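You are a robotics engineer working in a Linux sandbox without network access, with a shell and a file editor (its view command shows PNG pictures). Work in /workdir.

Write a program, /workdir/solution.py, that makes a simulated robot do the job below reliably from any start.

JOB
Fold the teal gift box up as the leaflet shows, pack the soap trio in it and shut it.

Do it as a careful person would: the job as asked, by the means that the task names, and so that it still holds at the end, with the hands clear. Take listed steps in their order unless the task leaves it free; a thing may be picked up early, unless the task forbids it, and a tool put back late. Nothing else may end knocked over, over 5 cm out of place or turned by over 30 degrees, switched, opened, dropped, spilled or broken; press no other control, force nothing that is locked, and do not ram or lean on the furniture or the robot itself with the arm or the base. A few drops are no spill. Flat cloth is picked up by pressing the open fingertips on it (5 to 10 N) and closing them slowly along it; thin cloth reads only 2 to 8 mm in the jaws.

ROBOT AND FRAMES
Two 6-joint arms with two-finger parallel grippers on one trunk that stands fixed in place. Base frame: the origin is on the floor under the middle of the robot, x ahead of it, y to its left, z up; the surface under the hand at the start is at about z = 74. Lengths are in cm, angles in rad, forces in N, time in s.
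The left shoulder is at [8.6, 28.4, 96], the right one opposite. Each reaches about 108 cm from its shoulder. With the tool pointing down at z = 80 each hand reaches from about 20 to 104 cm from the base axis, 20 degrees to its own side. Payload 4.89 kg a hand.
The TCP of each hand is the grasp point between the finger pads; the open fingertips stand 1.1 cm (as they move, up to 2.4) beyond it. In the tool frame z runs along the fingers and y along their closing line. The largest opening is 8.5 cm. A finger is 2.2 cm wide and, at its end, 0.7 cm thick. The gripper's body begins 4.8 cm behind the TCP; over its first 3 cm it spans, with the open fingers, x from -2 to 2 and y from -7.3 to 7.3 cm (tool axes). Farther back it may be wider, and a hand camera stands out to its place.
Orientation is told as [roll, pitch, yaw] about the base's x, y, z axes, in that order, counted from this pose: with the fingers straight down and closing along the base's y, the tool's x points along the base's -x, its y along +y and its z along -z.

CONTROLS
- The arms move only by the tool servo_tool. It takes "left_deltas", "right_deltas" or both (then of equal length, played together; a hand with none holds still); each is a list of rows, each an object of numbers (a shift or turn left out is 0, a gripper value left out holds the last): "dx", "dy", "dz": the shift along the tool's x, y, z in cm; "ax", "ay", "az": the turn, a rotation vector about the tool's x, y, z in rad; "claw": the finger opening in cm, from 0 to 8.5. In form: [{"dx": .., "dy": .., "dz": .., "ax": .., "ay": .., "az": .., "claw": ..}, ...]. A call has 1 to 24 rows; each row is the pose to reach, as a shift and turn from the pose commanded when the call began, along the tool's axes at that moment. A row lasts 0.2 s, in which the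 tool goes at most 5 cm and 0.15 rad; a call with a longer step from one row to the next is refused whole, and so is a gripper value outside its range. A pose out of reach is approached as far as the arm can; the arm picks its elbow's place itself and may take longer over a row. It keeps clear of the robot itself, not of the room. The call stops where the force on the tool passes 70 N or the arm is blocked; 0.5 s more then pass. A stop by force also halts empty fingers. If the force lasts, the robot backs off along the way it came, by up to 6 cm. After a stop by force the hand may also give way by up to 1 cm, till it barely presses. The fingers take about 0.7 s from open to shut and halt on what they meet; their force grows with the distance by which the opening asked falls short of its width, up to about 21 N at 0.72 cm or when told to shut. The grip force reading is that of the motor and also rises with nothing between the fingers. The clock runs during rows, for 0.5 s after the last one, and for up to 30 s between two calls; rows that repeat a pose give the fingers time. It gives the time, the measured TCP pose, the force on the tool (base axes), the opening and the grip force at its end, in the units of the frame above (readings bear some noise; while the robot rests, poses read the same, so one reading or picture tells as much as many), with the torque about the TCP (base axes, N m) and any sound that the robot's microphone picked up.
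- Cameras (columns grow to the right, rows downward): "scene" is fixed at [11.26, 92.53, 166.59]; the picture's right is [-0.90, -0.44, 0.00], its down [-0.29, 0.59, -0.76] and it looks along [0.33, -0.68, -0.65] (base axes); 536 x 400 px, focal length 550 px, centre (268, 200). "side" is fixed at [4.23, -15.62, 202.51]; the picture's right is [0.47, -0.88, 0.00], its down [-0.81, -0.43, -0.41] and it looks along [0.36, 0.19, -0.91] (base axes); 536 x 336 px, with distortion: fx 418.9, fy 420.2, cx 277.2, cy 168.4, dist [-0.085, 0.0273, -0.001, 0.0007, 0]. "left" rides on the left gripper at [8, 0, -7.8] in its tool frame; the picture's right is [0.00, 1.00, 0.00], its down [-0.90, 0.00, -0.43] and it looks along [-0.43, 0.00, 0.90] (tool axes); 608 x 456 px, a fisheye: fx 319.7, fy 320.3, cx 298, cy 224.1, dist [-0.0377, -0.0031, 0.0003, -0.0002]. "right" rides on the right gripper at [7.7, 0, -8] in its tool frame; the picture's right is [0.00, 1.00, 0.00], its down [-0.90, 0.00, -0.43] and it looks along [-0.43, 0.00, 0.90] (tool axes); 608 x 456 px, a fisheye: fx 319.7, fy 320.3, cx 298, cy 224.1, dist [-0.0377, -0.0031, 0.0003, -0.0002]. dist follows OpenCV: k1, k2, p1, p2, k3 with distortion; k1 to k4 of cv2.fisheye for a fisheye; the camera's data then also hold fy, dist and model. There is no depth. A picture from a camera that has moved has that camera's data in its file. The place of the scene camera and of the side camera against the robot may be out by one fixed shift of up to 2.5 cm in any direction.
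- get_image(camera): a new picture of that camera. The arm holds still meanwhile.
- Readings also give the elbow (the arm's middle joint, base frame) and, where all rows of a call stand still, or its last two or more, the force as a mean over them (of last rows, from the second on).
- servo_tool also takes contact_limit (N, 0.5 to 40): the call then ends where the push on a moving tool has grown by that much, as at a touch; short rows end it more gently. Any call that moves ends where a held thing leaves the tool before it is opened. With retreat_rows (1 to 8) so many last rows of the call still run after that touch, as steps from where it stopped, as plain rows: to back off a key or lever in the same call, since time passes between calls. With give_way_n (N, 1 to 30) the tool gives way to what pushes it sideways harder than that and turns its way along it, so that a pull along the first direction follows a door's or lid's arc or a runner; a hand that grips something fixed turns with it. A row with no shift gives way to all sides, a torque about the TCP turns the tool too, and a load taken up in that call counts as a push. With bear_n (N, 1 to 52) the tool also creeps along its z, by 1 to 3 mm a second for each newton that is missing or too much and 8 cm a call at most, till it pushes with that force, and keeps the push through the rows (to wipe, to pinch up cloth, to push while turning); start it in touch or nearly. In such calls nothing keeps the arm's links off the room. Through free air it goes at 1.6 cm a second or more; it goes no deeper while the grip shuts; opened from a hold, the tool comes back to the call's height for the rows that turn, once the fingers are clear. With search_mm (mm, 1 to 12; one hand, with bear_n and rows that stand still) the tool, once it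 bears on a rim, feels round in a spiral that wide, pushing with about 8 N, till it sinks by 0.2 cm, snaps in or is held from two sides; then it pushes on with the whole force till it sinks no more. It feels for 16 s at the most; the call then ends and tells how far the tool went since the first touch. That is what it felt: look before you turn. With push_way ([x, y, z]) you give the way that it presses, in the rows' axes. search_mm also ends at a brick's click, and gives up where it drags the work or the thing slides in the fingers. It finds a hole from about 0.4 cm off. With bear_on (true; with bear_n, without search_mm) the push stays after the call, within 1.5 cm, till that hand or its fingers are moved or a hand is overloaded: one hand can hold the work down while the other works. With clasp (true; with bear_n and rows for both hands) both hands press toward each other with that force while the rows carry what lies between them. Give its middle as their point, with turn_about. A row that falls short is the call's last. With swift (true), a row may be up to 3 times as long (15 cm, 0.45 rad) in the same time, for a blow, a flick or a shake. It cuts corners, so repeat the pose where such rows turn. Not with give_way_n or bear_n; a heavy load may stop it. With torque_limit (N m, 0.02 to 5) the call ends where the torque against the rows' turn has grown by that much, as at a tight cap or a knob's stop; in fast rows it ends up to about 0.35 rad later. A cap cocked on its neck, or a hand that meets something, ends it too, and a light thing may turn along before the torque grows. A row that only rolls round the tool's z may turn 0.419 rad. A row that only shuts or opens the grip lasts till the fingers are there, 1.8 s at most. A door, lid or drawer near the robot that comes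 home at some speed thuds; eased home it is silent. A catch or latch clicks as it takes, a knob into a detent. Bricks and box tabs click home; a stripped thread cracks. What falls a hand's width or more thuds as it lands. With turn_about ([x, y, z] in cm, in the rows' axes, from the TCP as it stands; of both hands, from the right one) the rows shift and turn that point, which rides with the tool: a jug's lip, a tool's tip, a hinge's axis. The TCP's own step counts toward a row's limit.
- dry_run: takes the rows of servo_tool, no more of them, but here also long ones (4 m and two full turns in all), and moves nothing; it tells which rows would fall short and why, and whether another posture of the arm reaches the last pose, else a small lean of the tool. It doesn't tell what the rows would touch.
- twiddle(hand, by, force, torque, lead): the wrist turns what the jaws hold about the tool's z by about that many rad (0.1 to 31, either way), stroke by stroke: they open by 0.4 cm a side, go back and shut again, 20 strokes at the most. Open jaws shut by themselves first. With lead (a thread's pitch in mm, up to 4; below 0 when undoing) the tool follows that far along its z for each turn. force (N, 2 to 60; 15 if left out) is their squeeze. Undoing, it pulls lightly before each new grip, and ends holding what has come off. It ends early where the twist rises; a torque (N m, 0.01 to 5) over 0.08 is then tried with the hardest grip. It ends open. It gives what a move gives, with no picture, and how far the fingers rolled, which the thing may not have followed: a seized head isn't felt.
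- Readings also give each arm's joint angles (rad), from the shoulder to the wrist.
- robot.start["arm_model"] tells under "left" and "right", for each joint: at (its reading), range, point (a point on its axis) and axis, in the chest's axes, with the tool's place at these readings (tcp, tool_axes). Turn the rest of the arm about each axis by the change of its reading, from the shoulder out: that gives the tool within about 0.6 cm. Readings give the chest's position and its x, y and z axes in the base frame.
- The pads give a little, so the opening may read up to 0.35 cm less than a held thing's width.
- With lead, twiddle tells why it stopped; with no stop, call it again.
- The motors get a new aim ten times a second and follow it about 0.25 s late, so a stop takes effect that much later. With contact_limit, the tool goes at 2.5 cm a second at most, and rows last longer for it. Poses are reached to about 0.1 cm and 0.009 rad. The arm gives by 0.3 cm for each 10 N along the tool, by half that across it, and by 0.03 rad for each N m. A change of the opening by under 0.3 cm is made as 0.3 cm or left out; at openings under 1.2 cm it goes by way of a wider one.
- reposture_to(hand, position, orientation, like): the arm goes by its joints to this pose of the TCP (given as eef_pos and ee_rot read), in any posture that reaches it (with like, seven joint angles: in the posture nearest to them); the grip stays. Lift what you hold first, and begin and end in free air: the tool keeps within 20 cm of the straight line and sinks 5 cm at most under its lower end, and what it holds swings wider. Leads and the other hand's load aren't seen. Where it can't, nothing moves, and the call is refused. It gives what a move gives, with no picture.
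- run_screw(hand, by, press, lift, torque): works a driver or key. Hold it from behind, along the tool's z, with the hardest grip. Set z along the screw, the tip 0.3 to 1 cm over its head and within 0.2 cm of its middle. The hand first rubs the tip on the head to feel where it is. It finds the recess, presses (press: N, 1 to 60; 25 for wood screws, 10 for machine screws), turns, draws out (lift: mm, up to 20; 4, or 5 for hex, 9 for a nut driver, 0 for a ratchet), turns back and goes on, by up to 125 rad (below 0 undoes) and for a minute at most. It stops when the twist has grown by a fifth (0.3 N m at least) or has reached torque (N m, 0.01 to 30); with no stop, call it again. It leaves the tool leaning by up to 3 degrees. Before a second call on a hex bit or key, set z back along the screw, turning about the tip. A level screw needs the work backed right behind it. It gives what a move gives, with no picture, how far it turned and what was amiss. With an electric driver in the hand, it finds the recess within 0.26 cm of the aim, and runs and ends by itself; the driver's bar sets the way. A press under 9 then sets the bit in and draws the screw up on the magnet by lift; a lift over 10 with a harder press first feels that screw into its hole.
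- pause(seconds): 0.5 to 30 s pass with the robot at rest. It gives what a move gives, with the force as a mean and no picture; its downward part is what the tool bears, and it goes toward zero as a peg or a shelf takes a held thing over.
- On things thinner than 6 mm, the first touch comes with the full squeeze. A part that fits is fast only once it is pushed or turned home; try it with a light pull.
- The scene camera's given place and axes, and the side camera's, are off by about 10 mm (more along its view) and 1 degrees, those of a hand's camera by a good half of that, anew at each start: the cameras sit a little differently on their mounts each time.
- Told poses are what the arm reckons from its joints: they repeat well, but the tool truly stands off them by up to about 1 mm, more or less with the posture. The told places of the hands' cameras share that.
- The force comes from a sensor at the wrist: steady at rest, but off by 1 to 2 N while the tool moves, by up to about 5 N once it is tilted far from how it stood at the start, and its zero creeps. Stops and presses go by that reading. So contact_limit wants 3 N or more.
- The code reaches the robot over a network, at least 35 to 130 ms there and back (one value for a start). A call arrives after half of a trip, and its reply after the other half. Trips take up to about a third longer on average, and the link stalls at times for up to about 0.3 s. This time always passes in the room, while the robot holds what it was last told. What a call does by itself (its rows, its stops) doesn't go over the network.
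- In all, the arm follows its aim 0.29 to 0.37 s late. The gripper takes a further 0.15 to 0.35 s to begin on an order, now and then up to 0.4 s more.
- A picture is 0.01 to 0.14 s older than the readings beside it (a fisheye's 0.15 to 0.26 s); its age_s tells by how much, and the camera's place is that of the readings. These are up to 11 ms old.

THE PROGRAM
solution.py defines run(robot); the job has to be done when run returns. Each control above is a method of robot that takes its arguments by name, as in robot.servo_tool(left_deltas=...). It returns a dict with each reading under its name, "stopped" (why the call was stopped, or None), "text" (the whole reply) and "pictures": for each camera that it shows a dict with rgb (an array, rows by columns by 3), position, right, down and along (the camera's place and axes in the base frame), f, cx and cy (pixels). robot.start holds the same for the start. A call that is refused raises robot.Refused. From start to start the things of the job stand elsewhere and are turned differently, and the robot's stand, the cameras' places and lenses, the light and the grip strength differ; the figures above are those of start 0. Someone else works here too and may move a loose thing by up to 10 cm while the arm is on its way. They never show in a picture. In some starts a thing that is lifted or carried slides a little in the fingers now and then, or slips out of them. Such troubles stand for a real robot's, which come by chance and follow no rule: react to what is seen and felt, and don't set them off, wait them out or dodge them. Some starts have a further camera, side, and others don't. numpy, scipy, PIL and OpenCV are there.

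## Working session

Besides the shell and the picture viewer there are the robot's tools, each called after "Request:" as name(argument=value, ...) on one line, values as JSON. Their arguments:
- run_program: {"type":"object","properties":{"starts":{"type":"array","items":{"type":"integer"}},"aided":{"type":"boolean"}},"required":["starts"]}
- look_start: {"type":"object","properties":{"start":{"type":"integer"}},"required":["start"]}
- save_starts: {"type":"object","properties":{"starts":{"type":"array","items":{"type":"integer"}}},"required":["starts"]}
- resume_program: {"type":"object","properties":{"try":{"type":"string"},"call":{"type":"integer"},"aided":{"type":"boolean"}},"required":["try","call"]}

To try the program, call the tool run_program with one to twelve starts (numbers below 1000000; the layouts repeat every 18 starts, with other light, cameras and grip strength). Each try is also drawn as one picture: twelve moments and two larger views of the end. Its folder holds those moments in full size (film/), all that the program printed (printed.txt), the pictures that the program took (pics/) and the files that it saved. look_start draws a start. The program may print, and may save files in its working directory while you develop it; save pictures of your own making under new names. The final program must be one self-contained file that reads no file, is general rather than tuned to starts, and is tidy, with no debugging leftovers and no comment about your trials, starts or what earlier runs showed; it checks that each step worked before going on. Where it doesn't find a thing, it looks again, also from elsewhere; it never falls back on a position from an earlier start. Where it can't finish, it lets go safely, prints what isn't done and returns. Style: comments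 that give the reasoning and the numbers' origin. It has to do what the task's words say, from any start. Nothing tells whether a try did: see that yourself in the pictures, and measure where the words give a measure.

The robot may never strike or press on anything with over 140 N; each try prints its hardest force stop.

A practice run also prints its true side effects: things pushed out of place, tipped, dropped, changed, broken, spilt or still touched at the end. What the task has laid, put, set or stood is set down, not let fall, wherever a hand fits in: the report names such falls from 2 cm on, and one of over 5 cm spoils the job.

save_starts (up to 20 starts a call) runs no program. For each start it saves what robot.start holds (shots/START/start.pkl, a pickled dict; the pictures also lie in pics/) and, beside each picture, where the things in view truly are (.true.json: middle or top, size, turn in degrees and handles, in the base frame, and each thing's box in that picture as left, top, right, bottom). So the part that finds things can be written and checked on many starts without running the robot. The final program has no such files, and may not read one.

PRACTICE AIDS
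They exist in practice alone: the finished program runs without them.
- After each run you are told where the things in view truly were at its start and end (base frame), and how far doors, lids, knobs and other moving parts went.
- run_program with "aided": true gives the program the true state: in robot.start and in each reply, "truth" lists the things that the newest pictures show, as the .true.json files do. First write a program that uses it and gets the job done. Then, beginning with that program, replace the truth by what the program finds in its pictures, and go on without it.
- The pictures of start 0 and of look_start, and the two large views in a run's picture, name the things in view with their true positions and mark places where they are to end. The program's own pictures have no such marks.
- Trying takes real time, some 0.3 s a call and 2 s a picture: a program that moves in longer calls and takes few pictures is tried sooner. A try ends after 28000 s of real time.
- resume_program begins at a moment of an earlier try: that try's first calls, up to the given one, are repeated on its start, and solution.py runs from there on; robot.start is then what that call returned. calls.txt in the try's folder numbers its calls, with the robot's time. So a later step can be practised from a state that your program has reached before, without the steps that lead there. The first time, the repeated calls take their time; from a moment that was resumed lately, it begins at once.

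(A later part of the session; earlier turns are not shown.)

```bash
cd /workdir; sed -n 260,470p lib.py
```

```text
    g.go(h,(at((0,v0+1.8,3.1),R,e),R),(at((0,v0-.9,3.1),R,e),R),step=.7); peek(g,'tuck',h)
    g.go(h,((0,v0+5,7),R),((12,24,14),R)); peek(g,'tuck rest',h)
    return v0
def do_lift(g,v0):
    h='right'
    rise(g,'left',5); hold_at(g,'left',(-2,-2),lean(0,45,-70),35); g.show('hold',['left'])
    P=A(0,v0,3.1)
    g.go(h,(P+9*Z+.4*V,DS,8.5),(P+.4*V,DS),step=3,turn=.14); tare(g,h)
    g.go(h,(P+.2*V,DS,6),(P+.1*V,DS,4),(P,DS,2),(P,DS,0),(P,DS,0),(P,DS,0)); g.show('pinched',[h]); peek(g,'pinched',h)
    C=A(0,v0-16.27,.14); loc=(0,0,2.96)
    for th in (10,20,35,50,70,85,100):
        c,s=cs(th); R=tilt(DS,u=max(0,th-85)); r=16.27+.1+th*.003
        g.go(h,(at(C+r*A(0,c,s),R,loc),R),step=1); peek(g,'lift%d'%th,h)
    g.wait(5)
    c,s=cs(70); g.go(h,(at(C+16.4*A(0,c,s),DS,loc),DS),step=1); p=g.cmd(h)[0]
    g.go(h,(p,DS,8.5),(p,DS,8.5),(p+7*Z,DS)); peek(g,'let go',h)
def scoop3(g,h,edge,inw,N,L,flip=1,w=0,top=48):
    R=framex(-Z,-inw*flip); e=(-1.1*flip,0,tipz(w)); E=A(edge[0],edge[1],0); z=None
    for k in range(3):
        g.go(h,(at(E-inw*.8+(6 if k==0 else 4)*Z,R,e),R,w),(at(E-inw*.8+.5*Z,R,e),R,w),(at(E-inw*.8+.5*Z,R,e),R,w),turn=.14); tare(g,h)
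        if z is None:
            g.go(h,(at(E-inw*.8-.5*Z,R,e),R),step=.1,contact_limit=3); z=g.meas(h)[0][2]
        p=at(E-inw*.8,R,e); p[2]=z-.3
        g.go(h,(p,R),(p+.7*inw,R),step=.4); p=p+.7*inw
        bear(g,h,[(p,R)]*5,N,inw); p=g.meas(h)[0]; log(' edge at',((p+R@e-E)@inw).round(2),'z',round(z-tipz(w),2),(p[2]-tipz(w)).round(2),net(g,h).round(1))
        a0=0; ok=True
        for a in (16,32,top):
            c0,s0=cs(a0); c1,s1=cs(a); cm,sm=cs((a+a0)/2)
            bear(g,h,[(g.cmd(h)[0]+L*(inw*(c0-c1)+Z*(s1-s0))+Z*(.2 if a0==0 else 0),R)],N if a<40 else .8*N,inw*cm-Z*sm,step=.35)
            F=-net(g,h); q=g.meas(h)[0]-p
            log('  a %d adv %.2f dz %.2f C %.1f T %.1f'%(a,q@inw,q[2],F@(inw*c1-Z*s1),F@(inw*s1+Z*c1))); a0=a
            if F@inw<2: ok=False; break
        if ok: return R,e,p+R@e
        g.go(h,(g.cmd(h)[0]+2*Z,R)); N+=3
    raise RuntimeError('scoop')
def ways(W): return [w[:3] for w in W]
def do_front(g):
    h='right'
    p,R=g.cmd('left'); bear(g,'left',[(p,R)]*2,10,-Z); p=g.cmd('left')[0]
    bear(g,'left',[(p+6.5*V,R)],10,-Z,step=1); rise(g,'left',4)
    g.go(h,((16,-8,22),D,3),step=4,turn=.14)
    g.look('dragged',('side','right')); g.true_frame()
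    hold_at(g,'left',(-1.5,3),lean(0,42,-105),45); g.show('hold',['left'])
    g.go(h,((10,-13,10),D,3),step=4,turn=.14)
    R,e,E=scoop3(g,h,(0,-10.93),V,21,5.3,w=3)
    v0=E[1]+5.3
    g.go(h,(at((0,v0-1.9,3.5),R,e),R),step=.7); peek(g,'front',h)
    g.go(h,((0,v0-8,7),R),((14,-10,14),R,0)); peek(g,'front rest',h)
def side_hold(g,h,n=25):
    s=side_of(h); R=lean(90*s,20,90*s)
    hold_at(g,h,(17.9*s,0),R,n,6)
def do_walls(g,t=5):
    h='right'
    rise(g,'left',8); g.go('left',((-14,0,16),)); side_hold(g,'left')
    W=ways(back_push()); p=W[0][0]
    g.go(h,((20,10,24),D,0),((14,p[1]+1,22),W[0][1]),((0,p[1]+1,22),),(p+V,),step=4,turn=.14); tare(g,h)
    for k in (slice(0,3),slice(3,6),slice(6,9),slice(9,10)):
        g.go(h,*W[k],step=1.2); peek(g,'back',h)
    g.wait(t); peek(g,'held',h)
    g.go(h,*W[::-1][1:7],step=2); g.go(h,(g.cmd(h)[0]+A(0,6,10),),((18,8,26),D),step=3); peek(g,'back rest',h)
    W=ways(front_push()); p=W[0][0]
    g.go(h,((12,-12,14),D,0),(p+A(0,-1.2,4),),(p-1.2*V,),step=4,turn=.14); tare(g,h)
    for k in (slice(0,4),slice(4,7),slice(7,9)):
        g.go(h,*W[k],step=.8); peek(g,'front',h)
    g.wait(t); peek(g,'held',h)
    g.go(h,*W[::-1][1:6],step=1.5); g.go(h,(g.cmd(h)[0]+A(0,-3,2),),((14,-10,12),D),step=3); peek(g,'front rest',h)
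def lidpose(C,th,dr=.25):
    c,s=cs(th); R=tilt(DS,u=max(0,th-85)*.5)
    return (at(C+(16.27+dr)*A(0,c,s),R,(0,0,2.96)),R)
def do_lift(g,v0):
    h='right'
    rise(g,'left',5); hold_at(g,'left',(-2,-2),lean(0,45,-75),35)
    P=A(0,v0,3.1)
    g.go(h,(P+9*Z+.4*V,DS,8.5),(P+.4*V,DS),step=3,turn=.14); tare(g,h)
    g.go(h,(P+.2*V,DS,6),(P+.1*V,DS,4),(P,DS,2),(P,DS,0),(P,DS,0),(P,DS,0)); g.show('pinched',[h])
    C=A(0,v0-16.27,.14)
    g.go(h,*[lidpose(C,th) for th in range(5,91,5)],step=1.5); peek(g,'lift',h)
    g.go(h,*[lidpose(C,th,.1) for th in range(80,45,-10)],step=3); peek(g,'neutral',h)
    rise(g,'left',3); g.go('left',((-14,-2,8),)); side_hold(g,'left'); peek(g,'side hold',h)
    g.go(h,*[lidpose(C,th) for th in range(55,121,5)],step=1.5); peek(g,'120',h)
    g.go(h,*[lidpose(C,th) for th in (125,130,135,140,143)],step=1.5); peek(g,'143',h)
    g.wait(5); peek(g,'held',h)
    g.go(h,*[lidpose(C,th,.1) for th in range(135,74,-10)],step=3); p,R=g.cmd(h)
    g.go(h,(p,R,8.5),(p,R,8.5),(p+7*Z,R)); peek(g,'let go',h)
    p,R=g.cmd('left'); bear(g,'left',[(p,R)]*2,10,-Z); p=g.cmd('left')[0]
    bear(g,'left',[(p+10*V,R)],10,-Z,step=1.5); rise(g,'left',4)
    g.go(h,((16,-2,27),DS,0),((16,-8,22),D,0),step=4,turn=.14)
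    g.look('dragged',('side','right')); g.true_frame()
def scoop4(g,h,edge,inw,N,L,R,top=48):
    """R: tool with a vertical side face toward inw"""
    e=R.T@low(R); e[0]=1.1*np.sign(R[:,0]@inw); E=A(edge[0],edge[1],0); z=None
    for k in range(3):
        g.go(h,(at(E-inw*.8+(6 if k==0 else 4)*Z,R,e),R,0),(at(E-inw*.8+.5*Z,R,e),R),(at(E-inw*.8+.5*Z,R,e),R),turn=.14); tare(g,h)
        if z is None:
            g.go(h,(at(E-inw*.8-.5*Z,R,e),R),step=.1,contact_limit=3); z=g.meas(h)[0][2]
        p=at(E-inw*.8,R,e); p[2]=z-.3
        g.go(h,(p,R),(p+.7*inw,R),step=.4); p=p+.7*inw
        bear(g,h,[(p,R)]*5,N,inw); p=g.meas(h)[0]; log(' edge at',((p+R@e-E)@inw).round(2),'z',round(z+(R@e)[2],2),(p+R@e)[2].round(2),net(g,h).round(1))
        a0=0; ok=True
        for a in (16,32,top):
            c0,s0=cs(a0); c1,s1=cs(a); cm,sm=cs((a+a0)/2)
            bear(g,h,[(g.cmd(h)[0]+L*(inw*(c0-c1)+Z*(s1-s0))+Z*(.1 if a0==0 else 0),R)],N if a<40 else .8*N,inw*cm-Z*sm,step=.35)
            F=-net(g,h); q=g.meas(h)[0]-p
            log('  a %d adv %.2f dz %.2f C %.1f T %.1f'%(a,q@inw,q[2],F@(inw*c1-Z*s1),F@(inw*s1+Z*c1))); a0=a
            if F@inw<2: ok=False; break
        if ok: return e,p+R@e
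        g.go(h,(g.cmd(h)[0]+2*Z,R)); N+=3
    raise RuntimeError('scoop')
RF=lean(0,20,90); HF=lean(0,42,-90); HFP=(.5,1.5)
def front_ways(v0,e):
    W=[]
    for th,r in ((70,3.2),(90,3.6),(110,4.0),(125,4.2),(135,4.2),(143,4.2)):
        c,s=cs(th); W.append((at(A(2.7,v0-r*c-.14*s,.14+r*s-.14*c)+(V*-.6 if th==70 else 0),RF,e),RF,0,th))
    return W
def do_front(g):
    h='right'
    hold_at(g,'left',HFP,HF,45); g.show('hold',['left'])
    g.go(h,((10,-13,10),RF,0),step=4,turn=.14)
    e,E=scoop4(g,h,(2.7,-10.93),V,21,5.3,RF)
    W=ways(front_ways(E[1]+5.3,e))
    g.go(h,*W[:3],step=.7); peek(g,'front',h)
    g.go(h,*W[3:],step=.7); peek(g,'front',h); g.wait(5); peek(g,'held',h)
    g.go(h,*W[::-1][1:],step=1.5); g.go(h,((4,-12,7),),((14,-12,12),)); peek(g,'front rest',h)
def scoop5(g,h,edge,inw,N,L,R,w=0,top=44):
    """R: tool with a vertical side face toward inw"""
    e=R.T@low(R,w); e[0]=1.1*np.sign(R[:,0]@inw); E=A(edge[0],edge[1],0)
    g.go(h,(at(E-inw*.8+6*Z,R,e),R,w),(at(E-inw*.8+.5*Z,R,e),R),(at(E-inw*.8+.5*Z,R,e),R),turn=.14); tare(g,h)
    g.go(h,(at(E-inw*.8-.5*Z,R,e),R),step=.1,contact_limit=3); z=g.meas(h)[0][2]
    p=at(E-inw*.8,R,e); p[2]=z-.3
    g.go(h,(p,R),(p+.7*inw,R),step=.4); p=p+.7*inw
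    bear(g,h,[(p,R)]*5,N,inw); p=g.meas(h)[0]; log(' edge at',((p+R@e-E)@inw).round(2),'z',round(z+(R@e)[2],2),(p+R@e)[2].round(2),net(g,h).round(1))
    p0=p+inw*.015*N
    g.go(h,*[(p0+L*(inw*(1-cs(a)[0])+Z*cs(a)[1])+inw*.004*a,R) for a in range(4,top+1,4)],step=.5)
    log('  scooped',(g.meas(h)[0]-p).round(2),net(g,h).round(1))
    return e,p+R@e
def do_front(g):
    h='right'
    g.go(h,((10,-13,10),RF,0),step=4,turn=.14)
    e,E=scoop5(g,h,(2.7,-10.93),V,20,5.3,RF)
    W=ways(front_ways(E[1]+5.3,e))
    g.go(h,*W[:3],step=.7); peek(g,'front',h)
    g.go(h,*W[3:],step=.7); peek(g,'front',h); g.wait(5); peek(g,'held',h)
    g.go(h,*W[::-1][1:],step=1.5); g.go(h,((4,-12,7),),((14,-12,12),)); peek(g,'front rest',h)
def HS(h): s=side_of(h); return lean(90*s,35,90*s)
def floor_hold(g,h,n=30,u=2):
    s=side_of(h); R=HS(h); p=A(u*s,0,.28)-low(R)
    g.go(h,(p-R[:,2]*14+2*Z,R,0),(p-R[:,2]*4+2*Z,R),step=4,turn=.14); press(g,h,(u*s,0),R,n)
def floor_leave(g,h):
    p,R=g.cmd(h); g.go(h,(p+2*Z,R),(p-R[:,2]*12+4*Z,R),step=4); tare(g,h)
def ear_ways(sv,wall,top=170):
    """right-hand side; finger tip round the ear's hinge"""
    W=[]; z=1.9; H=A(8.99,sv*(5.64+(z+.5)*cs(wall)[0]/cs(wall)[1]),z)
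    for ph in (-25,0,30,60,90,120,145,top):
        c,s=cs(ph); r=np.interp(ph,(0,60,120),(4.1,3.6,3.4)); d=A(c,-sv*s,0); n=A(s,sv*c,0)
        f=lambda *v:np.interp(ph,(0,90,170),v)
        R=D if sv<0 else lean(f(120,80,0),f(45,33,22),f(120,80,0))
        off=1.1*abs(R[:,0]@n)+1.2*abs(R[:,1]@n)+.14
        W.append(tipat(H+r*d+off*n,R)+(ph,))
    return W
def do_ear(g,h,sv,wall):
    s=side_of(h); W=mirror(ways(ear_ways(sv,wall)),s); p,R,_=W[0]
    g.go(h,(p-R[:,2]*9+A(s*2,0,0),R,0),W[0],step=4,turn=.14); tare(g,h)
    g.go(h,*W[1:5],step=1.2); peek(g,'ear 90',h,other(h))
    g.go(h,*W[5:],step=1.2); peek(g,'ear top',h,other(h)); g.wait(3)
    p,R,_=W[-1]; q=p+A(-s*1.5,-sv*2.6,0)
    g.go(h,(q,R),(q-R[:,2]*8,R),(q-R[:,2]*8+A(s*10,0,1),R),step=3); peek(g,'ear rest',h,other(h))
def lead(u,z,w,R=D):
    """right hand, closing along u: the inner finger's pad at u, tips at z"""
    return (A(u+w/2,0,z+tipz(w)),R,w)
def side_ways():
    W=[tipat((14.5,0,9),DS),tipat((11.8,0,9),DS),tipat((11.8,0,9),D),lead(11.8,9,6)]
    W+=[lead(u,z,6) for u,z in ((9.5,9.2),(7.5,8.9),(6,7.6),(5,5.9),(4.9,4.4))]
    W+=[lead(5.1,3.6,4.6),lead(5.4,2.2,4.2),lead(6.2,1.2,3.3),lead(7.4,.9,2.1),lead(8.5,.9,.95)]
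    return W
def do_side(g,h):
    s=side_of(h); R=mirror([(Z,DS)],s)[0][1]
    g.go(h,((s*24,0,14),R,0),step=4,turn=.14)
    e,E=scoop5(g,h,(s*20.35,0),-U*s,11,11.03,R,top=48); peek(g,'scooped',h,other(h))
    for k,w in enumerate(mirror(side_ways(),s)):
        g.go(h,w,step=.8); peek(g,'side %d'%k,h,other(h)); g.show('',[h])
HF=lean(0,42,-100); HB=lean(0,40,-80); HBP=(-3.5,-2); HP=lean(-90,28,-135); H1=lean(-40,26,-70)
def front_ways(v0,e):
    W=[]
    for th,r in ((70,3.2),(90,3.6),(110,4.0),(125,4.2),(135,4.2),(143,4.2),(150,4.2),(155,4.2)):
        c,s=cs(th); W.append((at(A(2.7,v0-r*c-.14*s,.14+r*s-.14*c)+(V*-.6 if th==70 else 0),RF,e),RF,0,th))
    return W
def do_front(g):
    h='right'
    hold_at(g,'left',(0,3),HF,45)
    g.go(h,((10,-13,10),RF,0),step=4,turn=.14)
    e,E=scoop5(g,h,(2.7,-10.93),V,20,5.3,RF)
    W=ways(front_ways(E[1]+5.3,e))
    g.go(h,*W,step=.7); peek(g,'front',h); g.wait(10); peek(g,'held',h)
    g.go(h,*W[::-1][1:],step=1.5); g.go(h,((4,-12,7),),((16,-10,14),)); peek(g,'front rest',h)
    rise(g,'left',8)
def do_tuck(g):
    h='right'; R=D
    hold_at(g,"left",(-3,16),lean(0,45,-75),45)
    g.go(h,((16,22,14),D,0),step=4,turn=.14)
    e,E=scoop5(g,h,(0,26.55),-V,20,4.63,R)
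    v0=E[1]-4.63
    g.go(h,(at((0,v0+1.8,3.1),R,e),R),(at((0,v0-1.3,3.1),R,e),R),step=.7); peek(g,'tuck',h); g.wait(3)
    g.go(h,((0,v0+5,7),R),((12,24,14),R)); peek(g,'tuck rest',h)
    return v0
def backpress(C,th,r=4.3,up=0):
    c,s=cs(th); return (C+A(-3,r*c+.14*s,r*s-.14*c+up)-low(HP),HP,0)
def do_lift(g,v0):
    h='right'
    rise(g,'left',9); hold_at(g,'left',HBP,HB,35)
    P=A(0,v0,3.1)
    g.go(h,(P+9*Z+.4*V,DS,8.5),(P+.4*V,DS),step=3,turn=.14); tare(g,h)
```

```bash
cd /workdir; sed -n 470,690p lib.py; cat geo.py
```

```text
    g.go(h,(P+9*Z+.4*V,DS,8.5),(P+.4*V,DS),step=3,turn=.14); tare(g,h)
    g.go(h,(P+.2*V,DS,6),(P+.1*V,DS,4),(P,DS,2),(P,DS,0),(P,DS,0),(P,DS,0)); g.show('pinched',[h])
    C=A(0,v0-16.27,.14)
    g.go(h,*[lidpose(C,th) for th in range(5,116,5)],step=1.5); peek(g,'lift',h)
    p,R=g.cmd('left'); g.go('left',(p+A(-1,0,4),R),(p+A(-14,-2,12),R),step=2); peek(g,'free',h)
    g.go2([((-22,4,14),HP,0)],[lidpose(C,th) for th in (120,125,130,135)],step=2); peek(g,'135',h)
    g.look('',('side','left')); log(g.M.T@(A(*g.new['teal gift box']['centre'])-g.O))
    g.go('left',(backpress(C,135)[0]+A(-6,5,8),HP),backpress(C,135,up=1.5)); tare(g,'left')
    g.go('left',backpress(C,133),step=.5); peek(g,'touch','left')
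    for th in (140,146,152):
        g.go2([backpress(C,th+(th-138)*.7)],[lidpose(C,th-3,.1)],step=99); peek(g,str(th),'left'); g.show()
    g.wait(10); peek(g,'held','left')
    g.go2([backpress(C,135)],[lidpose(C,135,.1)],step=99)
    g.go('left',backpress(C,135,up=2),(backpress(C,135)[0]+A(-8,6,9),HP),((-24,4,16),)); peek(g,'left off',h)
    g.go(h,*[lidpose(C,th,.1) for th in range(130,89,-10)],step=3); p,R=g.cmd(h); peek(g,'90',h)
    g.go(h,(p,R,8.5),(p,R,8.5),(p+7*Z,R),(p+7*Z+20*U,R)); peek(g,'let go',h)
HB=lean(0,35,-80); HBP=(-3,-2)
def do_lift(g,v0):
    h='right'
    rise(g,'left',9); hold_at(g,'left',HBP,HB,35)
    P=A(0,v0,3.1)
    g.go(h,(P+9*Z+.4*V,DS,8.5),(P+.4*V,DS),step=3,turn=.14); tare(g,h)
    g.go(h,(P+.2*V,DS,6),(P+.1*V,DS,4),(P,DS,2),(P,DS,0),(P,DS,0),(P,DS,0)); g.show('pinched',[h])
    C=A(0,v0-16.27,.14)
    g.go(h,*[lidpose(C,th) for th in range(5,86,5)],step=1.5); peek(g,'lift',h); g.wait(3)
    g.go(h,*[lidpose(C,th,.1) for th in range(75,44,-10)],step=3); peek(g,'neutral',h)
    rise(g,'left',7); g.go('left',((-15,-2,10),)); side_hold(g,'left',40); peek(g,'side hold',h)
    g.go(h,*[lidpose(C,th) for th in range(50,131,5)],lidpose(C,135,0),step=1.5); peek(g,'135',h)
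    rise(g,'left',6); peek(g,'free',h)
    g.go('left',((-18,6,13),HP,0),turn=.14)
    g.look('',('side','left')); log(g.M.T@(A(*g.new['teal gift box']['centre'])-g.O))
    g.go('left',(backpress(C,135)[0]+A(-6,5,8),HP),backpress(C,135,up=1.5)); tare(g,'left')
    g.go('left',backpress(C,133),step=.5); peek(g,'touch','left')
    for th in (140,146,152):
        g.go2([backpress(C,th+(th-138)*.7)],[lidpose(C,th-3,.1)],step=99); peek(g,str(th),'left'); g.show()
    g.wait(10); peek(g,'held','left')
    g.go2([backpress(C,135)],[lidpose(C,135,.1)],step=99)
    g.go('left',backpress(C,135,up=2),(backpress(C,135)[0]+A(-8,6,9),HP),((-24,4,16),)); peek(g,'left off',h)
    g.go(h,*[lidpose(C,th,.1) for th in range(130,89,-10)],step=3); p,R=g.cmd(h); peek(g,'90',h)
    g.go(h,(p,R,8.5),(p,R,8.5),(p+7*Z,R),(p+7*Z+20*U,R)); peek(g,'let go',h)
def scoop5(g,h,edge,inw,N,L,R,w=0,top=44):
    """R: tool with a vertical side face toward inw"""
    e=R.T@low(R,w); e[0]=1.1*np.sign(R[:,0]@inw); E=A(edge[0],edge[1],0); z=None
    for k in range(3):
        p=at(E-inw*.8,R,e)
        g.go(h,(p+6*Z,R,w),(p+.5*Z,R),(p+.5*Z,R),turn=.14); tare(g,h)
        if z is None:
            g.go(h,(p-.5*Z,R),step=.1,contact_limit=3); z=g.meas(h)[0][2]+.03*net(g,h)[2]*0
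        p[2]=z-.12
        g.go(h,(p,R),(p+.7*inw,R),step=.3); p=p+.7*inw
        for i in range(8):
            F=net(g,h); C=-F@inw-.4*max(F[2],0)
            log('   step',((g.meas(h)[0]+R@e-E)@inw).round(2),F.round(1))
            if C>N-2: break
            p=p+inw*min(.35,max(.06,(N-C)*.025)); g.go(h,(p,R))
        q=g.meas(h)[0]; p[2]=z
        g.go(h,*[(p+L*(inw*(1-cs(a)[0])+Z*cs(a)[1])+inw*min(.1,.008*a),R) for a in range(4,top+1,4)],step=.5)
        log('  scooped',(g.meas(h)[0]-q).round(2),net(g,h).round(1),'z',round(z+(R@e)[2],2))
        if -net(g,h)@inw>2: return e,q+R@e
        g.go(h,(g.cmd(h)[0]+2*Z,R)); N+=3
    raise RuntimeError('scoop')
def ear_ways(sv,top=160):
    W=[]; z=1.6; H=A(8.99,sv*5.7,z)
    for ph in (-50,-20,10,40,70,100,130,top):
        c,s=cs(ph); r=np.interp(ph,(0,60,120),(3.9,3.6,3.4)); d=A(c,-sv*s,0); n=A(s,sv*c,0)
        f=lambda *v:np.interp(ph,(0,90,170),v)
        R=D if sv<0 else lean(f(120,75,0),f(42,35,25),f(120,75,0))
        off=1.1*abs(R[:,0]@n)+1.2*abs(R[:,1]@n)+.14
        W.append(tipat(H+r*d+off*n,R)+(ph,))
    return W
def do_ear(g,h,sv):
    s=side_of(h); W=mirror(ways(ear_ways(sv)),s); p,R,_=W[0]
    g.go(h,(p-R[:,2]*9+A(s*2,sv*2,0),R,0),(p+A(0,sv*.7,0),R),step=4,turn=.14); tare(g,h)
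    g.go(h,*W,step=1.2); peek(g,'ear top',h,other(h)); g.wait(3)
    p,R,_=W[-1]; q=p+A(-s*1.5,-sv*2.2,0)
    g.go(h,(q,R),(q-R[:,2]*8,R),(q-R[:,2]*8+A(s*13,0,1),R),step=3); peek(g,'ear rest',h,other(h))
def nudge(g,h='right'):
    P=A(3,-5.77-1.1-4.2/math.tan(math.radians(89)),4.2)
    g.go(h,tipat(P+A(0,-3,6),D),tipat(P-3*V,D),turn=.14); g.go(h,tipat(P,D),step=.6); g.go(h,tipat(P-2*V,D),tipat(P+A(14,-2,6),D))
    R=lean(135,40,135); P=A(6,5.79+11/math.tan(math.radians(88)),11); e=tip_pts()[np.argmin(tip_pts()@R.T@V)]
    g.go(h,(at(P+A(13,5,2),R,e),R),(at(P+5*V,R,e),R),turn=.14); g.go(h,(at(P,R,e),R),step=.8); g.go(h,(at(P+3*V,R,e),R),(at(P+A(14,3,2),R,e),R))
    peek(g,'nudged',h,other(h))
def lead(u,z,w,R=D):
    return (A(u+w/2,-1.2,z+tipz(w)),R,w)
def side_ways():
    W=[tipat((14.5,-1.2,9),DS),tipat((13,-1.2,9.2),D),lead(13,9.2,6)]
    W+=[lead(u,z,6) for u,z in ((9.5,9.4),(7.5,9),(6,7.6),(5,5.9),(4.9,4.4))]
    W+=[lead(5.1,3.6,4.6),lead(5.4,2.2,4.2),lead(6.2,1.2,3.3),lead(7.4,.9,2.1),lead(8.5,.9,.95)]
    return W
def do_side(g,h,cam=None):
    s=side_of(h); R=mirror([(Z,DS)],s)[0][1]; cam=cam or other(h)
    g.go(h,((s*24,0,14),R,0),step=4,turn=.14)
    e,E=scoop5(g,h,(s*20.35,0),-U*s,10,11.03,R,top=48); peek(g,'scooped',h,cam)
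    for k,w in enumerate(mirror(side_ways(),s)):
        g.go(h,w,step=.8); peek(g,'side %d w=%s %s'%(k,g.r[h+'_width'],[l for l in g.r['text'].split('\n') if 'sound' in l or 'click' in l]),h,cam)
def side_ways():
    f=lambda u,z,R=DS:tipat((u+1.1,-1.2,z),R)
    W=[f(17.2,3.3),f(15.3,5.6),f(13,7.4),f(11.2,8.5),f(11.4,8.5,D),lead(12.5,8.6,6)]
    W+=[lead(u,z,6) for u,z in ((9.5,9),(7.5,8.7),(6,7.5),(5,5.9),(4.9,4.4))]
    W+=[lead(5.1,3.6,4.6),lead(5.4,2.2,4.2),lead(6.2,1.2,3.3),lead(7.4,.9,2.1),lead(8.5,.9,.95)]
    return W
def do_side(g,h,cam=None):
    s=side_of(h); R=mirror([(Z,DS)],s)[0][1]; cam=cam or other(h)
    g.go(h,((s*24,0,14),R,0),step=4,turn=.14)
    e,E=scoop5(g,h,(s*20.42,-.3),-U*s,14,5.4,R); peek(g,'scooped',h,cam)
    for k,w in enumerate(mirror(side_ways(),s)):
        g.go(h,w,step=.8); peek(g,'side %d w=%s %s'%(k,g.r[h+'_width'],[l for l in g.r['text'].split('\n') if 'sound' in l or 'click' in l]),h,cam)
def side_ways():
    f=lambda u,z,R=DS:tipat((u+1.1,-1.2,z),R)
    W=[f(17.2,3.3),f(15.3,5.6),f(13,7.2),f(13,7.2,D),lead(14.2,7,6)]
    W+=[lead(u,z,6) for u,z in ((11.5,6.6),(10,6.3),(9.2,5.7),(8.7,4.9),(8,4.9),(7,5),(5.3,4.6))]
    W+=[lead(5.1,3.6,4.6),lead(5.4,2.2,4.2),lead(6.2,1.2,3.3),lead(7.4,.9,2.1),lead(8.2,.9,1.3),lead(8.7,.9,.6)]
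    return W
def heard(g): return [l for l in g.r['text'].split('\n') if l.startswith('heard')] or ''
def pinch_hold(g,h,n=30):
    s=side_of(h); f=lambda z,w,c=None:(A(s*8.975,-1.2,z+tipz(w)),D,w if c is None else c)
    g.go(h,f(9,3),f(1,3),step=3,turn=.14); tare(g,h)
    g.go(h,f(1,1,0),f(1,1,0),f(1,1,0)); g.show('pinch',[h])
    bear(g,h,[f(.6,1,0)]*6,n,-Z); g.show('pinch hold',[h])
def side_ways():
    f=lambda u,z,R=DS:tipat((u+1.1,-1.2,z),R)
    W=[f(17.2,3.3),f(15.3,5.6),f(13,7.2),f(13,7.2,D)]
    W+=[lead(u,z,0) for u,z in ((11,7.3),(9.5,7.4),(7.5,7.2),(6.4,6.7),(5.8,6.4))]
    W+=[lead(5.6,6.4,2.5),lead(5.3,6.3,5),lead(5.1,5.2,5),lead(5.1,4.2,4.8)]
    W+=[lead(5.3,3,4.4),lead(5.9,2,3.7),lead(6.8,1.6,2.7),lead(7.8,1.6,1.7),lead(8.5,1.6,.95)[:2]+(0,)]
    W+=[lead(8.5,z,.95)[:2]+(0,) for z in (1.1,.6,.1)]
    return W
def do_side(g,h,cam=None):
    s=side_of(h); R=mirror([(Z,DS)],s)[0][1]; cam=cam or other(h)
    g.go(h,((s*24,0,14),R,0),step=4,turn=.14)
    e,E=scoop5(g,h,(s*20.42,-.3),-U*s,14,5.4,R); peek(g,'scooped',h,cam)
    for k,w in enumerate(mirror(side_ways(),s)):
        g.go(h,w,step=.8); peek(g,'side %d w=%s %s'%(k,g.r[h+'_width'],heard(g)),h,cam)
def side_ways():
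    f=lambda u,z,R=DS:tipat((u+1.1,-1.2,z),R)
    W=[f(17.2,3.3),f(15.3,5.6),f(13,7.2),f(13,7,D)]
    W+=[lead(u,z,0) for u,z in ((11,6.7),(10.2,6.3),(9.7,6.0),(9.3,5.8),(8.9,5.5),(8.8,5.2),(8,5.6),(6.8,5.8),(5.8,6.2))]
    W+=[lead(5.3,6.3,5),lead(5.1,4.2,4.8)]
    W+=[lead(5.3,3,4.4),lead(5.9,2,3.7),lead(6.8,1.6,2.7),lead(7.8,1.6,1.7),lead(8.5,1.6,.95)[:2]+(0,)]
    return W
def side_ways():
    f=lambda u,z,R=DS:tipat((u+1.1,-2,z),R)
    W=[f(17.2,3.3),f(15.3,5.6),f(13,7.2),f(8,7.5),f(15.5,7.5),f(15.5,3.8),f(13.3,4),f(12.1,4.8),f(10.8,5.4),f(9.6,5.75),f(9.1,5.75),f(8.6,5.75),f(8,5.7),f(7,5.7),f(5.4,5.9)]
    W+=[lead(6.2,6.1,0),lead(5.3,6.3,5.5),lead(5.1,4.2,5.3)]
    W+=[lead(5.3,3,4.4),lead(5.9,2,3.7),lead(6.8,1.6,2.7),lead(7.8,1.6,1.7),lead(8.5,1.6,.95)[:2]+(0,),lead(8.5,.8,.95)[:2]+(0,)]
    return W
def side_ways():
    f=lambda u,z,R=DS:tipat((u+1.1,-2,z),R)
    def arc(t,a=5.84,b=1.4):
        c,s=cs(t); return f(9.32+a*c-b*s,.14+a*s+b*c)
    W=[f(17.2,2.6),f(16,1.6),f(15.1,1.5)]+[arc(t) for t in (12,25,40,55,70,80,90)]
    W+=[f(7.6,5.6),f(7.3,5.3),f(7.1,5.0),f(7,5.5),f(6.2,5),f(5.8,3.5),f(5.8,8),f(13,9)]
    W+=[lead(10.5,9,5),lead(9.8,6.5,5),lead(9,4.6,5),lead(7.8,4.4,4),lead(6.2,4.2,3.4),lead(6.2,2.6,3.4),lead(6.8,1.6,2.7),lead(7.8,1.3,1.7),lead(8.35,1.3,1.15),lead(8.35,.6,1.15)]
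    return W
def do_side(g,h,cam=None):
    s=side_of(h); R=mirror([(Z,DS)],s)[0][1]; cam=cam or other(h)
    g.go(h,((s*24,0,14),R,0),step=4,turn=.14)
    e,E=scoop5(g,h,(s*20.42,-.3),-U*s,14,5.4,R); peek(g,'scooped',h,cam)
    for k,w in enumerate(mirror(side_ways(),s)):
        g.go(h,w,step=.8); peek(g,'side %d w=%s %s'%(k,g.r[h+'_width'],heard(g)),h,cam)
        if np.linalg.norm(net(g,h))>35: break
def side_ways():
    f=lambda u,z,R=DS:tipat((u+1.1,-1.5,z),R)
    def arc(t,a=5.84,b=1.4):
        c,s=cs(t); return f(9.32+a*c-b*s,.14+a*s+b*c)
    W=[f(17.2,2.6),f(16,1.8),f(15.3,1.8)]+[arc(t) for t in (12,25,40,55,70,80,90)]
    W+=[f(7.6,5.6),f(7.3,5.3),f(7.2,5.0),f(6.9,5.5),f(6.1,5),f(5.8,3.5),f(5.9,2.5),f(6.15,1.9),f(6.35,1.6),f(6.35,1.2),f(6.35,.8),f(6.35,.4)]
    return W
def side_ways():
    f=lambda u,z,R=DS:tipat((u+1.1,-1.5,z),R)
    def arc(t,a=5.6,b=2.0):
        c,s=cs(t); return f(9.32+a*c-b*s,.14+a*s+b*c)
    W=[f(17.2,2.6),f(14.9,2.2)]+[arc(t) for t in (20,40,60,85)]
    W+=[f(12,7),f(17,7),f(17,2),f(14,2.2),f(12.7,3.2),f(11.4,4.2),f(9.8,4.7),f(9.75,6.2)]
    W+=[f(9,6.25),f(8.5,6),f(8.1,5.6),f(7.9,5.1),f(7.5,5.6),f(6.1,5),f(5.8,3.5),f(5.9,2.5),f(6.15,1.9),f(6.35,1.6),f(6.35,1.2),f(6.35,.8),f(6.35,.4)]
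    return W
def side_ways():
    f=lambda u,z,R=DS:tipat((u+1.1,-1.5,z),R)
    W=[f(17.2,3.6),f(15.3,5.9),f(13,7.7),f(10,8.6),f(7.5,8.3),f(5.6,7)]
    W+=[f(10,10),f(18,8),f(18,2.2),f(14,2.4),f(12.7,3.2),f(11.4,4.2),f(9.8,4.7),f(9.75,6.2)]
    W+=[f(9,6.25),f(8.5,6),f(8.1,5.6),f(7.9,5.1),f(7.5,5.6),f(6.1,5),f(5.8,3.5),f(5.9,2.5),f(6.15,1.9),f(6.35,1.6),f(6.35,1.2),f(6.35,.8),f(6.35,.4)]
    return W
def side_ways():
    f=lambda u,z,R=DS:tipat((u+1.1,-1.5,z),R); t=lambda u,z:f(u-2.2,z)
    W=[f(17.2,3.6),f(15.3,5.9),f(13,7.7),f(10,8.6),f(7.5,8.3),f(5.6,6.4)]
    W+=[f(10,10),f(18,8),f(18,2.2),f(14,2.4),f(11.4,4.2),f(9.8,4.7),f(9.75,6.2)]
    W+=[f(9,6.25),f(8.5,6),f(8.1,5.6),f(7.9,5.2),f(7.5,5.6),f(6.1,5),t(7.6,3.6),t(6.9,2.1),t(7.8,2.1),t(8.3,2.2),t(8.55,2.25),t(8.55,1.7),t(8.55,1.2),t(8.55,.8),t(8.55,.4)]
    return W
def side_ways():
    f=lambda u,z,R=DS:tipat((u+1.1,-1.5,z),R); t=lambda u,z:f(u-2.2,z)
    W=[f(17.2,3.6),f(15.3,5.9),f(13,7.7),f(10,8.4),f(7.5,8),f(5.6,6.9),t(6.4,6.1),t(6,4.4),t(6.3,2.9),t(6.9,1.7)]
    W+=[t(7.8,2),t(8.3,2.2),t(8.7,2.4),t(8.7,1.9),t(8.7,1.4),t(8.7,.9),t(8.7,.4)]
    return W
def do_side(g,h,cam='side',dbg=True):
    s=side_of(h); R=mirror([(Z,DS)],s)[0][1]
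    f=lambda u,z:tipat((s*(u+1.1),-1.5,z),R); t=lambda u,z:f(u-2.2,z)
    clicks=[]
    def run(tag,*W,step=.8):
        for k,w in enumerate(W if dbg else [W]):
            g.go(h,*([w] if dbg else w),step=step); c=heard(g); clicks.extend(c)
            peek(g,'%s %d %s'%(tag,k,c),h,cam)
            if np.linalg.norm(net(g,h))>45: raise RuntimeError('force')
    def close():
        run('close',t(6,4.4),t(6.3,2.9),t(6.9,1.7),t(7.8,2),t(8.4,2.3),t(8.9,2.5),t(8.95,1.6),t(8.95,.8))
        g.go(h,t(7.8,1.2),t(7.2,3),t(7,8),f(10,10),step=2); peek(g,'off',h,cam)
    g.go(h,((s*24,0,14),R,0),step=4,turn=.14)
    e,E=scoop5(g,h,(s*20.42,-.3),-U*s,14,5.4,R); peek(g,'scooped',h,cam)
    run('raise',f(17.2,3.6),f(15.3,5.9),f(13,7.7),f(10,8.4),f(7.5,8),f(5.6,6.9),t(6.4,6.1))
    close()
    for k in range(3):
        g.go(h,f(17,9),f(17,2.2),f(14,2.4),f(11.4,4.2),f(9.8,4.7),f(9.75,5.9),step=1.5); peek(g,'up',h,cam)
        run('ridge',f(9.2,6),f(8.6,5.8),f(8.1,5.4),f(7.9,5.0))
        if any('click' in c for c in clicks):
            run('press',f(7.9,4.6)); g.go(h,f(7.9,9)); return
        g.wait(3); run('over',f(7.3,5.6),f(5.9,5.4),t(6.6,4.8)); close()
# offline clearance model: arms as capsules, gripper as boxes, blank as point cloud
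import pickle, numpy as np, cv2
from lib import *
AM=pickle.load(open('/workdir/shots/0/start.pkl','rb'))['arm_model']
CH=A(0,0,96); J=[0,1,3,4,5,6]
def fk(h,q):
    m=AM[h]; R=np.eye(3); t=np.zeros(3); P=[];X=[]
    for j,a in zip(J,q):
        p=A(*m['point'][j]); ax=unit(m['axis'][j]); P.append(R@p+t+CH); X.append(R@ax)
        Q=Ro.from_rotvec(ax*(a-m['at'][j])).as_matrix(); t=t+R@(p-Q@p); R=R@Q
    return R@A(*m['tcp'])+t+CH, R@np.array(m['tool_axes']).T, P, X
def ik(h,p,R,q=None):
    q=np.array([AM[h]['at'][j] for j in J]) if q is None else q.copy()
    p0,Ra,_,_=fk(h,q); dv=Ro.from_matrix(R@Ra.T).as_rotvec()
    for f in list(np.linspace(0.05,1,20))+[1]*8:
        pt=p0+(p-p0)*f; Rt=Ro.from_rotvec(dv*f).as_matrix()@Ra
        c,Rc,P,X=fk(h,q); e=np.r_[pt-c,30*Ro.from_matrix(Rt@Rc.T).as_rotvec()]
        Jm=np.array([np.r_[np.cross(x,c-o),30*x] for o,x in zip(P,X)]).T
        q+=np.linalg.solve(Jm.T@Jm+.01*np.eye(6),Jm.T@e)
    lim=min(min(a-AM[h]['range'][j][0],AM[h]['range'][j][1]-a) for j,a in zip(J,q))
    return q,np.linalg.norm(e),lim
def caps(h,q):
    c,R,P,X=fk(h,q); n=unit(P[1]-P[0]); z=R[:,2]
    off=(P[2]-P[1])@n; el=P[2]-n*off; w1=P[3]; fa=w1+n*((P[2]-w1)@n)
    w1c=w1+n*((P[5]-w1)@n); d=unit(P[5]-w1c)
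    return [(P[0]-16*Z,P[0]+2*Z,6),(P[0],P[1]+1*n,6),(P[1],el,5.5),(el+1*n,P[2],6),(P[2],fa,4.3),(fa-1.5*n,w1c,4),(w1c-2*d,P[5],4),(P[5]-2*z,c-13*z,4)]
def boxes(w):
    t=tipz(w); B=[]; ym=6.5+1.3*w/8.5
    for s in (-1,1):
        f=lambda x,y0,y1,z0,z1:B.append((A(0,s*(y0+y1)/2,(z0+z1)/2),A(x,(y1-y0)/2,(z1-z0)/2)))
        f(1.1,w/2,w/2+.8,t-.5,t); f(1.1,w/2,w/2+1.3,t-4.2,t-.5)
        for k in range(5):
            z1=t-4.2-k*(t+3.3)/5; z0=z1-(t+3.3)/5
            f(1.5 if k<3 else 2,w/2*(1-k/5),w/2+2.7+(ym-w/2-2.7)*(k+.7)/5,z0,z1)
        f(2,0,ym,-9.3,-7.5)
    B+=[(A(0,0,-7),A(2,3,2.2)),(A(0,0,-11.7),A(3.6,3.6,2.5)),(A(8.4,0,-10.2),A(1.9,2.1,2.25)),(A(5,0,-12.5),A(2,1.5,1)),(A(-4.5,0,-10),A(1.5,2.5,2.2))]
    return B
def sdf(w,p,R,P,skip=0):
    Q=(P-p)@R; d=np.full(len(P),99.)
    for i,(c,hs) in enumerate(boxes(w)):
        if skip and i<16 and i%8<2: continue
        q=np.abs(Q-c)-hs; d=np.minimum(d,np.linalg.norm(np.maximum(q,0),axis=1)+np.minimum(q.max(1),0))
    return d
def gpts(w,p,R):
    g=np.array([(a,b,c) for a in (-1,0,1) for b in (-1,0,1) for c in (-1,0,1)])
    return np.concatenate([c+g*hs for c,hs in boxes(w)])@R.T+p
def cpts(C): return np.concatenate([np.column_stack([np.linspace(a,b,12),np.full(12,r)]) for a,b,r in C])
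def mir(P,s): return [(s*u,v) for u,v in P]
def panels(a):
    g=lambda k:a.get(k,0); out={}
    def child(T,pt,ax,deg):
        R,t=T; p=A(pt[0],pt[1],.14); Q=rv(ax,deg); return R@Q, t+R@(p-Q@p)
    def put(k,T,poly): out[k]=np.array([(u,v,.14) for u,v in poly])@T[0].T+T[1]
    I=(np.eye(3),np.zeros(3)); put('floor',I,[(-9.32,-5.63),(9.32,-5.63),(9.32,5.65),(-9.32,5.65)])
    for k,sv in (('F',-1),('B',1)):
        T=child(I,(0,5.64*sv),U*sv,g(k)); put(k,T,[(-8.99,5.64*sv),(8.99,5.64*sv),(8.99,10.94*sv),(-8.99,10.94*sv)])
        for n,s in (('L',-1),('R',1)):
            E=child(T,(8.99*s,0),-V*s,g(n+k+'e')); put(n+k+'e',E,[(s*u,sv*v) for u,v in ((8.99,5.85),(13.97,5.85),(13.97,9.05),(11.8,10.45),(8.99,10.65))])
    L=child(T,(0,10.95),U,g('lid')); put('lid',L,[(-8.19,10.95),(8.19,10.95),(8.19,21.92),(-8.19,21.92)])
    put('tuck',child(L,(0,21.92),U,g('tuck')),[(-7.9,21.92),(7.9,21.92),(7.9,25),(6.4,26.55),(-6.4,26.55),(-7.9,25)])
    for n,s in (('L',-1),('R',1)):
        put(n+'w',child(L,(8.19*s,0),-V*s,g(n+'w')),mir([(8.19,11.3),(11,13),(12.5,15),(12.9,19.5),(8.19,21.3)],s))
        T=I
        for k,u0,u1,hv in (('o',9.32,14.62,5.8),('t',14.62,15.31,5.6),('i',15.31,20.35,5.3)):
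            T=child(T,(u0*s,0),-V*s,g(n+k)); put(n+k,T,mir([(u0,-hv),(u1,-hv),(u1,hv),(u0,hv)],s))
    return out
def ppts(P):
    c=P.mean(0); E=np.concatenate([np.linspace(a,b,max(2,int(np.linalg.norm(a-b)/.5))) for a,b in zip(P,np.roll(P,-1,0))])
    return np.concatenate([c+(E-c)*f for f in (1,.8,.6,.4,.2)])
M0=rv(Z,-90)
def check(tag,L=None,Rr=None,ang={},O=(38,12,74),leaf=31,thr=1.5,out=None):
    O=A(*O); G={};s=tag+':'; PN=panels(ang)
    for h,x in (('left',L),('right',Rr)):
        if x is None: continue
        p,R,w=x; p=A(*p); q,e,lim=ik(h,O+M0@p,M0@R); C=[(M0.T@(a-O),M0.T@(b-O),r) for a,b,r in caps(h,q)]
        G[h]=(p,R,w,C,gpts(w,p,R)); s+=f" {h[0]}["+(f' UNREACH {e:.1f}' if e>.1 else '')+(f' lim {lim:.2f}' if lim<.3 else '')
        for k,P in PN.items():
            Q=ppts(P); d=sdf(w,p,R,Q,1).min()-.14
            if d<thr: s+=f' {k}:{d:.1f}'
            d=sdf(w,p,R,Q).min()-.14
            if d<.3: s+=f' ({k}:{d:.1f})'
        S=cpts(C[4:]); Pn=np.r_[np.column_stack([G[h][4],np.zeros(len(G[h][4]))]),S]
        d=(Pn[:,2]-Pn[:,3])[27*16:].min()
        if d<3: s+=f' table:{d:.1f}'
        dl=np.maximum((leaf+Pn[:,2]*.36-Pn[:,1])*.94,Pn[:,2]-26.5)-Pn[:,3]
        if dl.min()<3: s+=f' leaf:{dl.min():.1f}'
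        X=Pn[:,1]+O[0]-Pn[:,3]; db=np.maximum(X-15,Pn[:,2]-Pn[:,3]-7)
        if db.min()<4: s+=f' beam:{db.min():.1f}'
        S0=cpts(C[:3]); d=(np.linalg.norm(Pn[:,None,:3]-S0[None,:,:3],axis=2)-Pn[:,None,3]-S0[None,:,3])[np.r_[:len(G[h][4]),-24:0]].min()
        if d<5: s+=f' self:{d:.1f}'
        s+=']'
    if len(G)==2:
        a,b=G['left'],G['right']; Sa,Sb=cpts(a[3]),cpts(b[3])
        gg=min(sdf(a[2],a[0],a[1],b[4]).min(),sdf(b[2],b[0],b[1],a[4]).min())
        aa=(np.linalg.norm(Sa[:,None,:3]-Sb[None,:,:3],axis=2)-Sa[:,None,3]-Sb[None,:,3]).min()
        ga=min((sdf(a[2],a[0],a[1],Sb[:,:3])-Sb[:,3]).min(),(sdf(b[2],b[0],b[1],Sa[:,:3])-Sa[:,3]).min())
        s+=f' grip-grip {gg:.1f} grip-arm {ga:.1f} arm-arm {aa:.1f}'
    print(s)
```

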